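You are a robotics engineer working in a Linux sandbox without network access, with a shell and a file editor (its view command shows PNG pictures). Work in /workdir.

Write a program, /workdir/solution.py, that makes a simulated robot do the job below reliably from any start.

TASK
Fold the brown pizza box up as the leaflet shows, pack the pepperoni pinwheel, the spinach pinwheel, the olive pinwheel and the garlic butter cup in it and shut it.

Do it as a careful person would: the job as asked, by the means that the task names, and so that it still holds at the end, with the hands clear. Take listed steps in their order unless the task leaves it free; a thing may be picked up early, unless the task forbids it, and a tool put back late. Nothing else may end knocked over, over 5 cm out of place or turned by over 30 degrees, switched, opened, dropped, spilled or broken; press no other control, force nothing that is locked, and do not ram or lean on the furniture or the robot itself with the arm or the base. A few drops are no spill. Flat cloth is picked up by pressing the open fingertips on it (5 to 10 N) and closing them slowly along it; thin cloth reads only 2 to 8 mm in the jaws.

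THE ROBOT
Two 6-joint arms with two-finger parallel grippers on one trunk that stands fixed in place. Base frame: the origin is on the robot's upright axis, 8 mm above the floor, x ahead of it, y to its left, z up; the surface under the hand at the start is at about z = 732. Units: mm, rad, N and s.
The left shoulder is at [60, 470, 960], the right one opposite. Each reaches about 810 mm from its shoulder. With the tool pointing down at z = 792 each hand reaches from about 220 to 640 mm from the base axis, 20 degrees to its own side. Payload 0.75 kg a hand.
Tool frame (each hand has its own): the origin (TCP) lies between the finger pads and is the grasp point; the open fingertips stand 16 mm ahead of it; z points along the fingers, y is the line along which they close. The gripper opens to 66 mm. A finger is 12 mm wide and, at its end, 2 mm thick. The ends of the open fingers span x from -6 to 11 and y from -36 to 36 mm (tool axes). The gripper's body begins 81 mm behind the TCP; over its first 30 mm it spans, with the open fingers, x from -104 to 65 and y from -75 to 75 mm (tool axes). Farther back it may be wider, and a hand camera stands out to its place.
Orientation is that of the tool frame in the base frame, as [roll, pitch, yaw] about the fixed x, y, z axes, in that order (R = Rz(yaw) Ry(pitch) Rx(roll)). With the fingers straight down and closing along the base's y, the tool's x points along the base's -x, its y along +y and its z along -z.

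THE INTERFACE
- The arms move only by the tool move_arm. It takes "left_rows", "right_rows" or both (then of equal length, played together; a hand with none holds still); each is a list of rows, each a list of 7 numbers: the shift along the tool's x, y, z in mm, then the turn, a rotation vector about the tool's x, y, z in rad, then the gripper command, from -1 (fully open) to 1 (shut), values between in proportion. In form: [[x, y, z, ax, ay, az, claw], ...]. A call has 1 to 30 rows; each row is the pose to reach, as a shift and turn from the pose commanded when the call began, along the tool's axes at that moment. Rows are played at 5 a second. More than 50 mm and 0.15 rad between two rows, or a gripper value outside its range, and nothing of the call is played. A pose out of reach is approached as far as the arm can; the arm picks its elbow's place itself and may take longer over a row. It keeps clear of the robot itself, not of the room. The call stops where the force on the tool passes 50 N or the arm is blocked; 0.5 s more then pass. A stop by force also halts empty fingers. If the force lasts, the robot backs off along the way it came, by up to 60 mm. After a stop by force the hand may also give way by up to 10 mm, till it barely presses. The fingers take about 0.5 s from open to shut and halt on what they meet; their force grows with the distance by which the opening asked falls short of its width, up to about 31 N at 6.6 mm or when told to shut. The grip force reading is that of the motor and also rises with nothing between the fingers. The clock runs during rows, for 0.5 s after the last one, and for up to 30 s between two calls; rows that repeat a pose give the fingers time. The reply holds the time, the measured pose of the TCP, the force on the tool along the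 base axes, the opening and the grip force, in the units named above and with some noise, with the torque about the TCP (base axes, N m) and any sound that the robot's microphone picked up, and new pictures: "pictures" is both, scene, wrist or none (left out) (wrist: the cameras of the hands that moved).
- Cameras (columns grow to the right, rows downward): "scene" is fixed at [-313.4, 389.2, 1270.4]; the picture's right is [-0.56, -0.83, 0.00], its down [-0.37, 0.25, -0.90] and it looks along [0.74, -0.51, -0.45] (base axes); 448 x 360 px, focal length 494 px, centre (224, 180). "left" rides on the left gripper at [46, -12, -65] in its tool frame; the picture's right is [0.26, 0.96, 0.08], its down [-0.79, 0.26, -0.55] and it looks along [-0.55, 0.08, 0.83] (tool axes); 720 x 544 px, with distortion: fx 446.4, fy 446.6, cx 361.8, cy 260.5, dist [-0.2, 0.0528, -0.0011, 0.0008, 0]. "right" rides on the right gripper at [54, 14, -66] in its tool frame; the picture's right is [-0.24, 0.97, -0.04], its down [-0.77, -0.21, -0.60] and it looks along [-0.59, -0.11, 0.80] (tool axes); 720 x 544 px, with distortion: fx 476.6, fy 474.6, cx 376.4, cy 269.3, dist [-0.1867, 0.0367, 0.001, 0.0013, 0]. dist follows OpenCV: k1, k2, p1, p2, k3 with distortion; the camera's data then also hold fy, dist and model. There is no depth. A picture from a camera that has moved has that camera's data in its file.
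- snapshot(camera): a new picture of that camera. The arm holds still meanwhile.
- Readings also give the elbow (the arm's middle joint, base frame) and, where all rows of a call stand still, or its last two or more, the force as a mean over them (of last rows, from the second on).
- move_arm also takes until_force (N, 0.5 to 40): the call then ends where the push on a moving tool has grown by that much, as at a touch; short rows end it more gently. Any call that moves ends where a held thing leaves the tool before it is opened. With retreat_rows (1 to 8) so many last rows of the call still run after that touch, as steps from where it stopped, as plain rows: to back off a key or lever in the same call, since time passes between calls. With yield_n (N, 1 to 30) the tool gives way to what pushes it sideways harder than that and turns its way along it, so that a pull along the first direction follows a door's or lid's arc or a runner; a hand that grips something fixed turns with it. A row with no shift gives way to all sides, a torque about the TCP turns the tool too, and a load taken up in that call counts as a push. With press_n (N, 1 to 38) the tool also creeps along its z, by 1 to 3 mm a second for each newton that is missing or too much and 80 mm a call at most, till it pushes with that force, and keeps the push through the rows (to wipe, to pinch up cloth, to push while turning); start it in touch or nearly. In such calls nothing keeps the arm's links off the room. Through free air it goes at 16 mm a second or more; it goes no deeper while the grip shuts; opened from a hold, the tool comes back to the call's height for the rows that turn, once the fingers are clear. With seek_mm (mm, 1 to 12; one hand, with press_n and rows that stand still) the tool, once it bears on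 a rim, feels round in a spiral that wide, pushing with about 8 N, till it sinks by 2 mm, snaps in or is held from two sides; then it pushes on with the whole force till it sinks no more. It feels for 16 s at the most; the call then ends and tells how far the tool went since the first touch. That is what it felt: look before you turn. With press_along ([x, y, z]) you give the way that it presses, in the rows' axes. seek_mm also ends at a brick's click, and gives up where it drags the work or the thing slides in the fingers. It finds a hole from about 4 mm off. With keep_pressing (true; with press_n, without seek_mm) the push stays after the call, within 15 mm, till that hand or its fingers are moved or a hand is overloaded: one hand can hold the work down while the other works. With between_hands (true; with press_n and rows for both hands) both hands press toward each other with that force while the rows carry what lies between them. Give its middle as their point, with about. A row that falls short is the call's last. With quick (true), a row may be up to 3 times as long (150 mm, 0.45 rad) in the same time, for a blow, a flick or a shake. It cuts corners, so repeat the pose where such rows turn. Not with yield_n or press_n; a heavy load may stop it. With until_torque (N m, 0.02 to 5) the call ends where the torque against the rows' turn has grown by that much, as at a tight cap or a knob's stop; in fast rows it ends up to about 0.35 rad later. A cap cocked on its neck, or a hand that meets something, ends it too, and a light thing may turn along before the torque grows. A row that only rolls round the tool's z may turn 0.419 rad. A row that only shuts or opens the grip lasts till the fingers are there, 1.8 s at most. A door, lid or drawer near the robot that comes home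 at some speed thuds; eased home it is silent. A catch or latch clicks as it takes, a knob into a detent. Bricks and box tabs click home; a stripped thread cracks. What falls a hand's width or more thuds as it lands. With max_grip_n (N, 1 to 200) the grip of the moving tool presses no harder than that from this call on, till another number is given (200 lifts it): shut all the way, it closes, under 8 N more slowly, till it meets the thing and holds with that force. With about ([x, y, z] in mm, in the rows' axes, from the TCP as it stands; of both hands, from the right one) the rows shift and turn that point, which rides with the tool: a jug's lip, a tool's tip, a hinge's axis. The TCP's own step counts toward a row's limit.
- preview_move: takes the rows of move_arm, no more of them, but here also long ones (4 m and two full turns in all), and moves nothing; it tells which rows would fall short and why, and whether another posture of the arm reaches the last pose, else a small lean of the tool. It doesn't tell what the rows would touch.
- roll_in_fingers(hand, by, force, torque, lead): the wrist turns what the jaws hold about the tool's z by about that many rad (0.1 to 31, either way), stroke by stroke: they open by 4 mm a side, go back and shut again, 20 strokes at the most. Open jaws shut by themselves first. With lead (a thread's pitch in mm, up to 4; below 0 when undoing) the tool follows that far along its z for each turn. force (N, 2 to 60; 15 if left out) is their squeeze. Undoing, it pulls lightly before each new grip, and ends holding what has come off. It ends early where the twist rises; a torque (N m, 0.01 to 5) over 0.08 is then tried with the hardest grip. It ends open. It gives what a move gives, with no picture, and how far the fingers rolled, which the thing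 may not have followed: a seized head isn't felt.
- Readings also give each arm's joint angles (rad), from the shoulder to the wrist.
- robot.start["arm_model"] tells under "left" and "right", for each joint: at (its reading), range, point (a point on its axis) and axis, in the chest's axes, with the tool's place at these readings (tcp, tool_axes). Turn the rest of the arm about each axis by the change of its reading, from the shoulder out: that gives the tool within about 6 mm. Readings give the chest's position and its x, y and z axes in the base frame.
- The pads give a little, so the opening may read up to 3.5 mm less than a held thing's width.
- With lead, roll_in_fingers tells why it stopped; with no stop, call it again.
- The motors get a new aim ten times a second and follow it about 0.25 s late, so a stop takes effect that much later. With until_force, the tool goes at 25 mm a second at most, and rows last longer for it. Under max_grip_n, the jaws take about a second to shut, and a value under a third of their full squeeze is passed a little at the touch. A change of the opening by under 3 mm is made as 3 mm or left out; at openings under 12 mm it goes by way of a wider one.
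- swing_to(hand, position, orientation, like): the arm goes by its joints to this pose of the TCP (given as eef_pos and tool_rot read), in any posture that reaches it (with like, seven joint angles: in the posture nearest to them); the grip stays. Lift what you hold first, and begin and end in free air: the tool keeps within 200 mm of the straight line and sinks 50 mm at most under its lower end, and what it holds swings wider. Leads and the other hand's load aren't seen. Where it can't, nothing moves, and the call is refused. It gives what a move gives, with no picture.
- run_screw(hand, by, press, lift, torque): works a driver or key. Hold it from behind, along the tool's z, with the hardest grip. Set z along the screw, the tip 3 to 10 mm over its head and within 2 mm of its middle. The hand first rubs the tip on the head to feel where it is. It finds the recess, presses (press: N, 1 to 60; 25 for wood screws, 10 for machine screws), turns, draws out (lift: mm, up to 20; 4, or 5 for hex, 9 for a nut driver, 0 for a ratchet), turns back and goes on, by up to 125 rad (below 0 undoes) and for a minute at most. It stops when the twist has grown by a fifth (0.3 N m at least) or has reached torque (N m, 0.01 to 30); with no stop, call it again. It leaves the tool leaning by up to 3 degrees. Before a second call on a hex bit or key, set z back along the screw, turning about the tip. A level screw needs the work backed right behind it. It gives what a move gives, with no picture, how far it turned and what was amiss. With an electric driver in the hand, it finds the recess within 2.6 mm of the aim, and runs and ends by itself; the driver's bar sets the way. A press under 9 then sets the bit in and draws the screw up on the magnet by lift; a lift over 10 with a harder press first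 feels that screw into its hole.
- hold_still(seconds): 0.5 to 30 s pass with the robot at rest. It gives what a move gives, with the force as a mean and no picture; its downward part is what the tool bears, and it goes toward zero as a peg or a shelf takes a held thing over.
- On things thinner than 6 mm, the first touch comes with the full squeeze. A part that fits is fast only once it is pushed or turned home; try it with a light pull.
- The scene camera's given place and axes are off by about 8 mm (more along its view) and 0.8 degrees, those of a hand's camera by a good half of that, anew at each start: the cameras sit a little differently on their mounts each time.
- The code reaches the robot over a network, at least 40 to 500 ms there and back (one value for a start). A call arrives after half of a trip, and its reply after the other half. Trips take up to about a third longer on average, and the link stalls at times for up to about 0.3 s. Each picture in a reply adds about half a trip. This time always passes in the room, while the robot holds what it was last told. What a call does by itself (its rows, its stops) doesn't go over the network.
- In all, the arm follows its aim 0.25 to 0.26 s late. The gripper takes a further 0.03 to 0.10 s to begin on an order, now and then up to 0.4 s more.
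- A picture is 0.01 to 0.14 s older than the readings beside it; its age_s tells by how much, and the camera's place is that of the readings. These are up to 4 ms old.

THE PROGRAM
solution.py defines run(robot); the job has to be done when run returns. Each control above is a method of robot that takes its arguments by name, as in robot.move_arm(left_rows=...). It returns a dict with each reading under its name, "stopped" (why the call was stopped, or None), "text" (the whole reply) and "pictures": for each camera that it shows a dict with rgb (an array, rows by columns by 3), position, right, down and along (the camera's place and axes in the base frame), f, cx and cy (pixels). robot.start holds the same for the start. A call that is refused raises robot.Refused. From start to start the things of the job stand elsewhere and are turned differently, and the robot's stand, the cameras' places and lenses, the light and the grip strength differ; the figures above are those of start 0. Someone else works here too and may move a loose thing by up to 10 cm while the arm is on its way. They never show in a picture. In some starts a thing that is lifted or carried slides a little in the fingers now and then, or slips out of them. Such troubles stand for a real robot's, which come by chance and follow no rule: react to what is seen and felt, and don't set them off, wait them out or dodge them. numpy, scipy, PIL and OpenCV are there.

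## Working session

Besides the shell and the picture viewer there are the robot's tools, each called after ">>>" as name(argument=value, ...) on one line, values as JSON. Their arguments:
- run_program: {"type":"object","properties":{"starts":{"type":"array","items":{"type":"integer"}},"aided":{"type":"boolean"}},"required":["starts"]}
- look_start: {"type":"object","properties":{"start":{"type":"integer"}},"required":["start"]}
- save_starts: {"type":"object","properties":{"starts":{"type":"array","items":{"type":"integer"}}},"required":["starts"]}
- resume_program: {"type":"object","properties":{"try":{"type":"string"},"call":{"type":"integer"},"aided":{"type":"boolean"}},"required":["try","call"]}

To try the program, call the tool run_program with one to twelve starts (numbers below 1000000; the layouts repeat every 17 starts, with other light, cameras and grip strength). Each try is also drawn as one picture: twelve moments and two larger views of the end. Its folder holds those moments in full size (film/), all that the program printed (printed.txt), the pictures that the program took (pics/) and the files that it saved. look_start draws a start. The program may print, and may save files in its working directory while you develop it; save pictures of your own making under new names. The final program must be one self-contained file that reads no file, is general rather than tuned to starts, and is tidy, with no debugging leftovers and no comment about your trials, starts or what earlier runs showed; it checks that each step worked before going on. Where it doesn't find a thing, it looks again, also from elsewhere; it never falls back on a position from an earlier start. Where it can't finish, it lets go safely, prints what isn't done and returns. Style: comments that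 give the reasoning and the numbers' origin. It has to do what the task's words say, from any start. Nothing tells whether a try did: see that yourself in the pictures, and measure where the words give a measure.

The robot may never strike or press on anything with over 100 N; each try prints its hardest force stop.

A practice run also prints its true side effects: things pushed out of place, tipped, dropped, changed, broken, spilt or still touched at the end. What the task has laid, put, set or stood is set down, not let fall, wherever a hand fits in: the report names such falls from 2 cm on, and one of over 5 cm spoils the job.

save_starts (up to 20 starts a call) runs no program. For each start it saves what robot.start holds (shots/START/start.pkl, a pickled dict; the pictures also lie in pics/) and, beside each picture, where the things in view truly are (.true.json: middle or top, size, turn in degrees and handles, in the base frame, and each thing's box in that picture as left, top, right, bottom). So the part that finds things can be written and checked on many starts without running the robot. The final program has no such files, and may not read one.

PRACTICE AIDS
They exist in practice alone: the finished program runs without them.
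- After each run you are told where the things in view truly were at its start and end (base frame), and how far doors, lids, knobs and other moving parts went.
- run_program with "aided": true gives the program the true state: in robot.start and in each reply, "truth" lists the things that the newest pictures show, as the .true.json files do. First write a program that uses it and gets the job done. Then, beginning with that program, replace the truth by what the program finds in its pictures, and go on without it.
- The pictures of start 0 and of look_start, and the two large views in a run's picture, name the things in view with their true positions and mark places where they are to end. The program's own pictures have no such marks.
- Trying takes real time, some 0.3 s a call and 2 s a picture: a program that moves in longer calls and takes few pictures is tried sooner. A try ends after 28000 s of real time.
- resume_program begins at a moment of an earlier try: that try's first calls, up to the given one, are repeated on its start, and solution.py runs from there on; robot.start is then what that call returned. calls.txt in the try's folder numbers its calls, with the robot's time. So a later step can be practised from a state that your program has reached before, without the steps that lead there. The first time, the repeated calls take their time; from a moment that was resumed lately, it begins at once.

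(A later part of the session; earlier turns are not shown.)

```bash
cd /workdir && cat src/20_arm.py && cat src/90_run.py
```

```text
# --------------------------------------------------------------------------- arms

OPEN = 66.0  # the gripper's widest opening
FULL_GRIP = 200  # the max_grip_n that lifts the limit
ROWS_PER_S, ROWS_PER_CALL = 5, 30
WRIST_TO_TOOL = 200  # rounded, from the arm's model
TIP = vec(3, 0, 16.2)  # middle of the shut fingertips in the tool frame
# Points on the hand's rail, on its camera and on the housing opposite (tool frame).
HAND = np.array([point for block in (((-33, 33), (-75, 75), (-110, -81)), ((40, 65), (-26, 26), (-85, -58)),
                                     ((-104, -55), (-24, 24), (-135, -93)))
                 for point in itertools.product(*(np.linspace(*span, 3) for span in block))])
BENCH_X, BENCH_Z = 175, 850  # the robot keeps its hands out of what is both nearer and lower than this


def clear_of_bench(pose):
    """Whether the robot will take a true pose, with a margin for the joints' offsets."""
    points = apply(pose, HAND)
    return not np.any((points[:, 0] < BENCH_X + 11) & (points[:, 2] < BENCH_Z + 8))


def kept_off_bench(command):
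    """A command, shifted ahead if the robot would balk at it; a push can put it centimetres from the hand."""
    points = apply(command, HAND)
    low = np.clip((BENCH_Z + 16 - points[:, 2]) / 10, 0, 1)
    return shift(np.max(low * (BENCH_X + 5 - points[:, 0]), initial=0) * X) @ command


def tip_at(point, axes, side=0.0):
    """The tool pose that puts a fingertip, `side` mm along the tool's y, on a point."""
    return frame(axes, np.asarray(point, float) - axes @ (TIP + side * Y))


class Arm:
    """Kinematics of one arm, with the errors of its joints.

    Joint angles are always as the motors read them. `read_pose` is the pose that the robot
    would report for them, `pose` the true one, which differs by the joints' zero offsets.
    """

    JOINTS = [0, 1, 3, 4, 5, 6]  # the third of the seven readings is a dummy
    # A joint stops short of its command by sag * load + direction * (drag + load_drag * |load|),
    # in rad, with the load of gravity in N m. These are fitted to command less reading in free air.
    SAG = vec(0, 3.2, 1.6, 12, 2.5, 0) / 1000
    DRAG = vec(2.8, 9, 5.3, 1.9, 4, 2) / 1000
    LOAD_DRAG = vec(0, 1.4, 0.5, 2.2, 0, 0) / 1000
    STIFFNESS = vec(150, 195, 300, 50, 120, 30)  # N m / rad, fitted to the force against a table

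    def __init__(self, name, start):
        model, chest = start["arm_model"][name], np.array(start["chest position"])
        self.name, self.side = name, 1 if name == "left" else -1
        self.zero = np.array(model["at"])[self.JOINTS]
        self.range = np.array(model["range"])[self.JOINTS] + [0.01, -0.01]
        self.limits = self.range + [0.07, -0.07]  # for planning, with room for offsets and leads
        self.limits[1, 1] = self.range[1, 1]  # this one bounds the reach on the table
        self.limits[2, 0] = 0.3  # the elbow is straight at 0.2 rad
        self.limits[5] = self.range[5]  # the roll needs hardly any lead
        self.points = np.array(model["point"])[self.JOINTS] + chest
        self.axes = unit(np.array(model["axis"])[self.JOINTS])
        self.tool = frame(rot(rotvec(np.array(model["tool_axes"]).T)), model["tcp"] + chest)
        self.offsets = np.zeros(6)
        self.read(start)
        self.command = self.read_pose(self.q)  # the pose that the robot was last told
        self.aim = self.q.copy()  # where the joints are meant to be
        self.heading = np.zeros(6)  # which way each joint went last, -1 to 1
        self.push = np.zeros(3)  # the force that the tool is meant to exert
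        self.opening = OPEN

    def read(self, reply):
        read = frame(Rotation.from_euler("xyz", reply[self.name + "_tool_rot"]).as_matrix(),
                     reply[self.name + "_eef_pos"])
        # The pose is reported more finely than the angles, so these are refined from it.
        angles = np.array(reply[self.name + "_joint angles"])[self.JOINTS]
        self.q = self.angles_for(read, angles)[0]
        self.gap = reply[self.name + "_finger_gap"]

    def _chain(self, q):
        """The tool's pose, and each joint's point and axis."""
        axes, origin, points, directions = np.eye(3), np.zeros(3), [], []
        for point, axis, angle in zip(self.points, self.axes, q - self.zero):
            points.append(axes @ point + origin)
            directions.append(axes @ axis)
            axes = axes @ rot(axis * angle)
            origin = points[-1] - axes @ point
        return frame(axes, origin) @ self.tool, np.array(points), np.array(directions)

    def read_pose(self, q):
        return self._chain(q)[0]

    def pose(self, q=None):
        return self.read_pose((self.q if q is None else q) + self.offsets)

    @property
    def lag(self):
        """From where the fingertips are to where they are meant to be."""
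        return apply(self.pose(self.aim), TIP) - apply(self.pose(), TIP)

    @property
    def felt_height(self):
        """From where the table was expected to where a fingertip meets it; the cameras err by up to 5 mm."""
        return np.clip(-self.lag[2], -5, 5) * Z

    def angles_for(self, target, q, limited=False):
        """Damped least squares from q: the angles that give this `read_pose`, and by how many mm they miss it."""
        lever = WRIST_TO_TOOL  # weighs turns against shifts
        for _ in range(40):
            pose, points, axes = self._chain(q)
            error = np.r_[target[:3, 3] - pose[:3, 3], lever * rotvec(target[:3, :3] @ pose[:3, :3].T)]
            if norm(error) < 0.05:
                break
            jacobian = np.vstack([np.cross(axes, pose[:3, 3] - points).T, lever * axes.T])
            step = np.linalg.solve(jacobian.T @ jacobian + 30 * np.eye(6), jacobian.T @ error)
            q = q + step / max(1, np.abs(step).max() / 0.4)
            if limited:
                q = np.clip(q, *self.limits.T + self.offsets)
        return q, norm(error)

    def solve(self, target, near=None):
        """Joint angles for a true pose, and by how many mm they miss it."""
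        if near is not None:
            q, miss = self.angles_for(target, near + self.offsets, limited=True)
            return q - self.offsets, miss
        for roll in (0, 2, -2):  # elbow up and wrist bent down; the roll may lie either way round
            q, miss = self.solve(target, vec(0.7, 0.4, 1.2, 0, 1.2, roll))
            if miss < 0.1:
                break
        return q, miss

    def reaches(self, pose):
        return self.solve(pose)[1] < 0.1

    def lead(self, q, heading, push):
        """How far the command has to lie beyond q to get there and exert this force."""
        pose, points, axes = self._chain(q)
        # Upper arm, forearm and hand: the last joint that bears each, and estimates of its kg and its middle.
        links = ((1, 0.8, 0.4 * points[1] + 0.6 * points[2]), (2, 0.75, 0.4 * points[2] + 0.6 * points[4]),
                 (5, 0.95, apply(pose, (15, 0, -125))))
        load = sum(9.81e-3 * mass * np.cross(axes, middle - points)[:, 2] * (np.arange(6) <= last)
                   for last, mass, middle in links)
        torque = np.cross(axes, apply(pose, TIP) - points) @ push / 1000
        return self.SAG * load + heading * (self.DRAG + self.LOAD_DRAG * np.abs(load)) + torque / self.STIFFNESS


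class Way:
    """A way for one arm from where it is meant to be, as steps of joint angles, opening and force."""

    def __init__(self, arm):
        self.arm = arm
        self.steps = [np.r_[arm.aim, arm.opening, arm.push]]

    def _add(self, angles, opening, push):
        before = self.steps[-1][6:]
        after = np.r_[before[0] if opening is None else opening, before[1:] if push is None else push]
        self.steps += list(np.hstack([angles, np.linspace(before, after, len(angles) + 1)[1:]]))
        return self

    def _reach(self, pose, near):
        q, miss = self.arm.solve(pose, near)
        if miss > 3:
            raise Failed(f"the {self.arm.name} hand cannot reach {pose[:3, 3].round()}")
        return q

    def line(self, pose, speed=100, opening=None, push=None):
        """Straight to a true pose at so many mm/s; a turn counts by what it moves at 120 mm."""
        q = self.steps[-1][:6]
        begin = self.arm.pose(q)
        move, spin = pose[:3, 3] - begin[:3, 3], rotvec(begin[:3, :3].T @ pose[:3, :3])
        count = int(max(norm(move), 120 * norm(spin)) * ROWS_PER_S / speed) + 1
        angles = []
        for part in np.arange(1, count + 1) / count:
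            q = self._reach(frame(begin[:3, :3] @ rot(spin * part), begin[:3, 3] + move * part), q)
            angles.append(q)
        return self._add(angles, opening, push)

    def through(self, poses, push=None):
        """One row for each true pose, so that two hands can keep in step."""
        angles = [self.steps[-1][:6]]
        for pose in poses:
            angles.append(self._reach(pose, angles[-1]))
        return self._add(angles[1:], None, push)

    def swing(self, pose, opening=None):
        """By the joints to a true pose; for free air, where the wrist may have to unwind."""
        begin, end = self.steps[-1][:6], self._reach(pose, None)
        count = int(np.abs(end - begin).max() / 0.1) + 1
        return self._add(np.linspace(begin, end, count + 1)[1:], opening, np.zeros(3))

    def stay(self, rows=2, opening=None, push=None):
        """Keeps the pose, while opening and force change evenly to those given."""
        return self._add([self.steps[-1][:6]] * rows, opening, push)

    def by(self, move, speed=100, opening=None, push=None):
        return self.line(shift(move) @ self.end, speed, opening, push)

    @property
    def end(self):
        return self.arm.pose(self.steps[-1][:6])


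class Rig:
    """Plays ways on the robot and keeps the arms' readings."""

    def __init__(self, robot):
        self.robot = robot
        self.arms = {name: Arm(name, robot.start) for name in HANDS}
        self.reply = robot.start
        self.clicked = False  # nothing clicks in this job but the tabs

    def _call(self, control, **arguments):
        """Makes one call. Where the robot stopped since it thinks a held thing gone, this gives that row."""
        try:
            self.reply = control(**arguments)
        except self.robot.Refused as refusal:
            raise Failed(f"a move was refused: {refusal}") from None
        self.clicked |= "click" in self.reply["text"]
        for arm in self.arms.values():
            arm.read(self.reply)
        stop = self.reply["stopped"] or ""
        if "left the tool" in stop:
            return int((re.findall(r"row (\d+)", stop) or [1])[0])
        if stop or "out of reach" in self.reply["text"]:
            raise Failed(stop or "a pose was out of reach")
        return None

    def _set_commands(self):
        """Rows count from a command that is never reported and that any stop changes, for both arms.

        A short absolute move makes it known again.
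        """
        for _ in range(3):
            if not any([self._call(self.robot.swing_to, hand=arm.name, position=arm.command[:3, 3].tolist(),
                                   orientation=Rotation.from_matrix(arm.command[:3, :3]).as_euler("xyz").tolist(),
                                   like=np.insert(arm.q, 2, 0).tolist()) for arm in self.arms.values()]):
                return
        raise Failed("the arms keep stopping")

    def anchor(self):
        """Begins afresh from where the arms are, without any push."""
        for arm in self.arms.values():
            arm.command = shift(3 * Z) @ arm.read_pose(arm.q)  # a little higher, as the arm will sag
        self._set_commands()
        for arm in self.arms.values():
            arm.aim, arm.push = arm.q.copy(), np.zeros(3)

    @staticmethod
    def _commands(way, length):
        """The commands, as joint angles and opening, that make the arm follow a way."""
        arm, steps = way.arm, way.steps + way.steps[-1:] * (length - len(way.steps))
        commands = [np.r_[arm.angles_for(arm.command, arm.aim)[0], arm.opening]]
        for before, step in zip(steps, steps[1:]):
            # Spreading a reversal over 4 mrad keeps the command from jumping when a joint hardly moves.
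            arm.heading = np.clip(arm.heading + (step - before)[:6] / 0.002, -1, 1)
            angles = step[:6] + arm.lead(step[:6], arm.heading, step[7:])
            commands.append(np.r_[np.clip(angles, *arm.range.T), step[6]])
        arm.aim, arm.opening, arm.push = steps[-1][:6], steps[-1][6], steps[-1][7:]
        return np.array(commands)

    def play(self, *ways, is_lost=lambda: False, **options):
        """Plays one way, or one for each arm together.

        The robot also takes card that a finger slides off for a held thing that is gone, so after such
        a stop the rest is played, unless `is_lost` agrees.
        """
        length = max(len(way.steps) for way in ways)
        commands = {way.arm: self._commands(way, length) for way in ways}
        rows = {arm: [] for arm in commands}
        for index in range(1, length):
            jumps = [inverse(arm.read_pose(c[index - 1, :6])) @ arm.read_pose(c[index, :6])
                     for arm, c in commands.items()]
            # A row may be 50 mm and 0.15 rad long.
            parts = 1 + int(max(max(norm(jump[:3, 3]) / 40, norm(rotvec(jump[:3, :3])) / 0.14) for jump in jumps))
            for arm, c in commands.items():
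                rows[arm] += [(kept_off_bench(arm.read_pose(row[:6])), np.clip(row[6], 0, OPEN))
                              for row in np.linspace(c[index - 1], c[index], parts + 1)[1:]]
        while rows[ways[0].arm]:
            call = {}
            for arm in rows:
                back = inverse(arm.command)
                call[arm.name + "_rows"] = [
                    np.r_[(back @ pose)[:3, 3], rotvec((back @ pose)[:3, :3]), 1 - 2 * opening / OPEN].tolist()
                    for pose, opening in rows[arm][:ROWS_PER_CALL]]
            stopped_at = self._call(self.robot.move_arm, **call, **options)
            for arm in rows:
                played = rows[arm][:stopped_at or ROWS_PER_CALL]
                arm.command, rows[arm] = played[-1][0], rows[arm][len(played):]
            if stopped_at and is_lost():
                self.anchor()
                return
            if stopped_at:
                self._set_commands()

    def wait(self, seconds):
        if self._call(self.robot.hold_still, seconds=seconds):
            self._set_commands()


# --------------------------------------------------------------------------- the job

class Job(Packer):
    """The steps of the job, and what is done when one of them fails."""

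    def begin(self):
        self.find_blank()
        # Where the blank lies farther out than the places by the edge, the table may begin farther out too.
        self.outward = max(0, self.box.pose[0, 3] - 412)

    def centre_blank(self):
        """The joints' errors change with posture, so the calibration is repeated where the work is done."""
        self.move_box("far side")
        if not self.survey_blank(310):
            self.surveys.pop()
            raise Failed("the views of the blank do not agree")
        for _, views in self.surveys:
            views.clear()  # they take much memory
        self.play(*(self.away(arm) for arm in self.arms))

    def steps(self):
        """What is to be done, in the leaflet's order: its name, how, and the creases that it moves."""
        def folds(action, *names):
            return [(f"folding the {name}", partial(action, name), [name]) for name in names]

        return [
            ("finding the box", self.begin, []),
            ("putting the food aside", self.clear_table, []),
            ("bringing the blank between the hands", self.centre_blank, []),
            *folds(self.raise_side, "far side", "near side"),
            *folds(self.fold_ear, "far front ear", "near front ear", "far back ear", "near back ear"),
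            ("raising the front wall", self.raise_front, ["front"]),
            ("rolling the inner wall over", self.finish_front, []),
            ("folding up the back wall", self.crease_back, ["back", "lid"]),
            *folds(self.fold_wing, "far wing", "near wing"),
            ("folding in the flap", self.fold_flap, ["flap"]),
            ("raising the lid", self.open_lid, ["back", "lid"]),
            ("packing the food", self.pack, []),
            ("shutting the lid", self.shut, ["back", "lid"]),
        ]

    def attempt(self, action, creases):
        """Gives a step three tries. Each new one begins from a fresh look and places the box more exactly."""
        self.leeway = 1
        for _ in range(2):
            try:
                return action()
            except Failed:
                self.let_go()
                self.leeway = 0.6
                if self.surveys:
                    self.look_from_above({name: (-36 * name.endswith("ear"), 120) for name in creases})
        return action()


def run(robot):
    job = Job(robot)
    steps = job.steps()
    for index, (_, action, creases) in enumerate(steps):
        try:
            job.attempt(action, creases)
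        except Failed as trouble:
            job.let_go()
            print(f"Stopped: {trouble}. Not done: {', '.join(name for name, _, _ in steps[index:])}.")
            return
    print("The box is folded, packed and shut.")
```

```bash
cd /workdir && cat src/70_job.py && cat src/60_food.py
```

```text
# --------------------------------------------------------------------------- looking and moving about

class Station:
    """The robot at the table: it knows where the box is, and how to get the hands there."""

    def __init__(self, robot):
        self.rig = Rig(robot)
        self.left, self.right = self.arms = [self.rig.arms[name] for name in HANDS]
        self.cameras = {arm: HandCamera(self.rig, arm) for arm in self.arms}
        self.play = self.rig.play
        self.box = Box(shift((380, -150, 742)))  # the middle of the area in which it is searched for
        self.surveys = []

    @property
    def table(self):
        return self.box.pose[2, 3] - HALF_CARD

    def other(self, arm):
        return self.left if arm is self.right else self.right

    def lifted(self, pose, height):
        """The pose, raised if need be till the fingertips are so high over the table."""
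        return shift(max(0, self.table + height - apply(pose, TIP)[2]) * Z) @ pose

    def away(self, arm, pose=None):
        """A way up from the work and to a pose in free air; without one, to the arm's own side."""
        way = Way(arm).stay(2 if arm.push.any() else 1, push=0 * Z)
        corners = np.vstack([apply(self.box.panel(name), panel.corners) for name, panel in PANELS.items()])
        near = corners[norm((corners - way.end[:3, 3]) * LEVEL) < 180, 2]  # the open lid may stand in the way
        raised = self.lifted(way.end, max(110, near.max(initial=0) + 40 - self.table))
        # It rises a little toward the shoulder, so that an arm at full stretch can do it too.
        way.line(shift(10 * unit((arm.points[0] - raised[:3, 3]) * LEVEL)) @ raised, 150)
        return way.swing(frame(pointing(-Z, -Y), (350, arm.side * 330, 930)) if pose is None else pose, OPEN)

    def over(self, arm, pose, opening=OPEN, height=75):
        """A way that lifts the hand over the walls and brings it above a pose.

        The arm follows a quarter of a second late, so it pauses at each corner.
        """
        way = Way(arm).stay(2 if arm.push.any() else 1, push=0 * Z)
        if norm(way.end[:3, 3] - pose[:3, 3]) < 20:
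            height = 15
        above = self.lifted(pose, height)
        way.line(self.lifted(way.end, height)).stay(1)
        if np.abs(arm.solve(above)[0] - arm.aim).max() < 1:
            return way.line(above, 150, opening).stay(1)
        way.line(self.lifted(way.end, height + 30))  # a long swing by the joints dips in its middle
        return way.swing(shift(30 * Z) @ above, opening).stay(1).line(above)

    def let_go(self):
        """After trouble: opens both hands, draws them back along their fingers and takes them away."""
        for _ in range(3):
            with suppress(Failed):
                self.rig.anchor()
                self.play(*(Way(arm).stay(3, max(arm.opening, min(arm.gap + 20, OPEN))) for arm in self.arms),
                          max_grip_n=FULL_GRIP)
                for arm in self.arms:
                    back = arm.pose() @ shift(-80 * Z)
                    if arm.reaches(back) and clear_of_bench(back):
                        self.play(Way(arm).line(back, 50))
                self.play(*(self.away(arm) for arm in self.arms))
                return

    def view_from(self, arm, *vantage):
        """A list of one view from a vantage, or of none if the arm cannot get there."""
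        pose = self.cameras[arm].vantage(*vantage)
        if not arm.reaches(pose):
            return []
        self.play(self.away(arm, pose).stay(1))
        return [self.cameras[arm].look()]

    def survey_blank(self, height):
        """Looks at the flat blank with the wrists turned every way, and calibrates on all such views so far.

        Tells whether both hands then see it where it should be.
        """
        views = []
        for arm in (self.right, self.left):
            self.play(self.away(self.other(arm), frame(pointing(-Z, -X), (330, -arm.side * 450, 960))))
            along = np.clip(apply(inverse(self.box.pose), arm.points[0])[1] / 5, -20, 100)  # toward its own end
            for roll, short, higher in ((-145, 120, 90), (-75, 40, 0), (0, -60, 60),
                                        (0, 200, 0), (75, 40, 0), (145, 200, 0)):
                views += self.view_from(arm, apply(self.box.pose, (0, along, 0)), roll, short, height + higher)
        self.surveys.append((Box(self.box.pose), views))
        calibrate(list(self.cameras.values()), self.surveys)
        self.box = Box(self.surveys[-1][0].pose)
        return all(borne_out([view for view in views if view.camera.arm is arm], self.box, points=300)
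                   for arm in self.arms)

    def find_blank(self):
        """Finds the blank roughly in the first pictures; if closer views disagree, searches those instead."""
        pictures = self.rig.robot.start["pictures"]
        views = [View(pictures["scene"])] + [self.cameras[arm].view(pictures[arm.name]) for arm in self.arms]
        self.rig.anchor()
        for _ in range(3):
            self.box = search(views, self.box, (160, 300), 32)
            if self.survey_blank(350):
                return
            views = self.surveys.pop()[1]
        raise Failed("no flat box is seen with its lid toward the right hand")

    def look(self, arms, creases=None, views=()):
        """Checks from where these hands are that the box is about as thought; if it is not, looks from above.

        `creases` gives the range of each crease whose angle is not known.
        """
        views = [*views, *(self.cameras[arm].look() for arm in arms)]
        box = fit_box(views, self.box, creases or {}, 3 if creases else 0)
        if box is None:
            held = any(arm.push.any() for arm in self.arms)
            self.look_from_above(creases, views if held else [])
        else:
            self.box = box

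    def look_from_above(self, creases=None, views=()):
        """Finds the box anew with the free hands, from up to three sides.

        Unless a hand holds it, someone may have moved it by 100 mm.
        """
        free = [arm for arm in self.arms if not arm.push.any()]
        views, box = list(views), None
        for roll in (0, 70, -70):
            for arm in free:
                views += self.view_from(arm, apply(self.box.pose, (0, 90 * arm.side - 60, 0)), roll)
            box = fit_box(views, self.box, creases or {}, 130 if len(free) == 2 else 14)
            if box is not None:
                break
        self.play(*(self.away(arm) for arm in free))
        if box is None:
            raise Failed("the box cannot be made out")
        self.box = box


# --------------------------------------------------------------------------- seeing the food

# The pinwheels and the cup are 47 to 56 mm across and 19 to 23 mm high, with a rounded edge.
FOOD_RADIUS, FOOD_TOP = 28, 18


def compass(count):
    """So many level directions, evenly all round."""
    angles = np.arange(count) * 360 / count
    return np.column_stack([cos(angles), sin(angles), 0 * angles])


def roundness(view, feet):
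    """How much like a warm, patterned, round thing each place on the table looks; NaN where out of sight."""
    outward, tops = compass(12), feet[:, None] + FOOD_TOP * Z
    # On the side toward the camera the outline is the thing's foot, elsewhere its top.
    beyond = tops + 33 * outward
    beyond[..., 2] -= FOOD_TOP * (dot(outward, beyond - view.pose[:3, 3]) < 0)
    crust = np.max([view.at(view.warmth, tops + radius * outward) for radius in (15, 18.5, 22)], 0)
    steps = np.clip((crust - view.at(view.warmth, beyond)) / 0.4, -1, 1)  # crust is that much warmer than table
    pattern = np.clip(view.at(view.busy, tops + 8 * outward) / BUSY, 0, 1)
    seen = np.isfinite(steps + pattern)
    step, pattern = (np.where(seen, values, 0).sum(1) / np.maximum(seen.sum(1), 1) for values in (steps, pattern))
    return np.where(seen.sum(1) >= 9, step * (0.5 + 0.5 * pattern), np.nan)


def fit_round(view, image, foot):
    """Fits a circle to the far edge of a piece's top: its foot, its radius, and the share of the edge on it."""
    outward, radii, eye = compass(48), np.arange(11, 39, 0.5), view.pose[:3, 3]
    radius, share = 0, 0
    for _ in range(2):
        top = foot + FOOD_TOP * Z
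        values = view.at(image, top + outward[:, None] * radii[:, None])
        # The spiral has edges too, but beyond the true edge the values do not rise again.
        beyond = np.fmax.accumulate(values[:, :4:-1], 1)[:, ::-1]
        offset, height = peak(np.nan_to_num(values[:, :-5] - beyond))
        usable = dot(outward, top + 30 * outward - eye) > -0.3 * norm((top - eye) * LEVEL)
        usable &= np.isfinite(values[:, 20:42]).all(1)
        if usable.sum() < 14:
            return foot, 0, 0
        reach, rays = (radii.mean() + offset / 2)[usable], outward[usable, :2]
        # Half a circle leaves the radius loose, so it is drawn weakly toward the usual one.
        fit = least_squares(lambda x: np.r_[norm(rays * reach[:, None] - x[:2]) - x[2], 0.2 * (x[2] - 24)],
                            [0, 0, 24], loss="cauchy", f_scale=0.8)
        foot, radius = foot + (*fit.x[:2], 0), fit.x[2]
        share = np.mean((np.abs(fit.fun[:-1]) < 1) & (height[usable] > 0.15))
    return foot, radius, share


def find_food(views, box):
    """The feet of the pieces that the views show, on the table or on the box."""
    feet = np.mgrid[190:720:5, -330:560:5].reshape(2, -1).T  # the table before the robot and to its left
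    feet = np.column_stack([feet, np.full(len(feet), box.pose[2, 3] - HALF_CARD)])
    feet[box.off_floor(feet) < 0, 2] += 2 * HALF_CARD
    looks = np.array([roundness(view, feet) for view in views])
    scores, found = np.nansum(looks, 0) / np.maximum(np.isfinite(looks).sum(0), 1), []
    for _ in range(16):
        best = scores.argmax()
        if scores[best] < 0.35:
            break
        # The drawings on the leaflet are brown too, but not round.
        # In the box the card behind a piece is about as warm as it, but darker.
        fits = [(*fit_round(view, image, feet[best]), view) for view, look in zip(views, looks[:, best])
                if look > 0.3 for image in (view.warmth, view.warmth + view.light)]
        fits = [(foot, view) for foot, radius, share, view in fits if share > 0.63 and 18 < radius < 31]
        if fits:
            # From most nearly above, the piece's height matters least.
            foot = max(fits, key=lambda fit: unit(fit[1].pose[:3, 3] - fit[0])[2])[0]
            if all(norm(foot - other) > 35 for other in found):
                found.append(foot)
        scores[norm(feet - feet[best]) < (40 if fits else 15)] = 0
    return found
```

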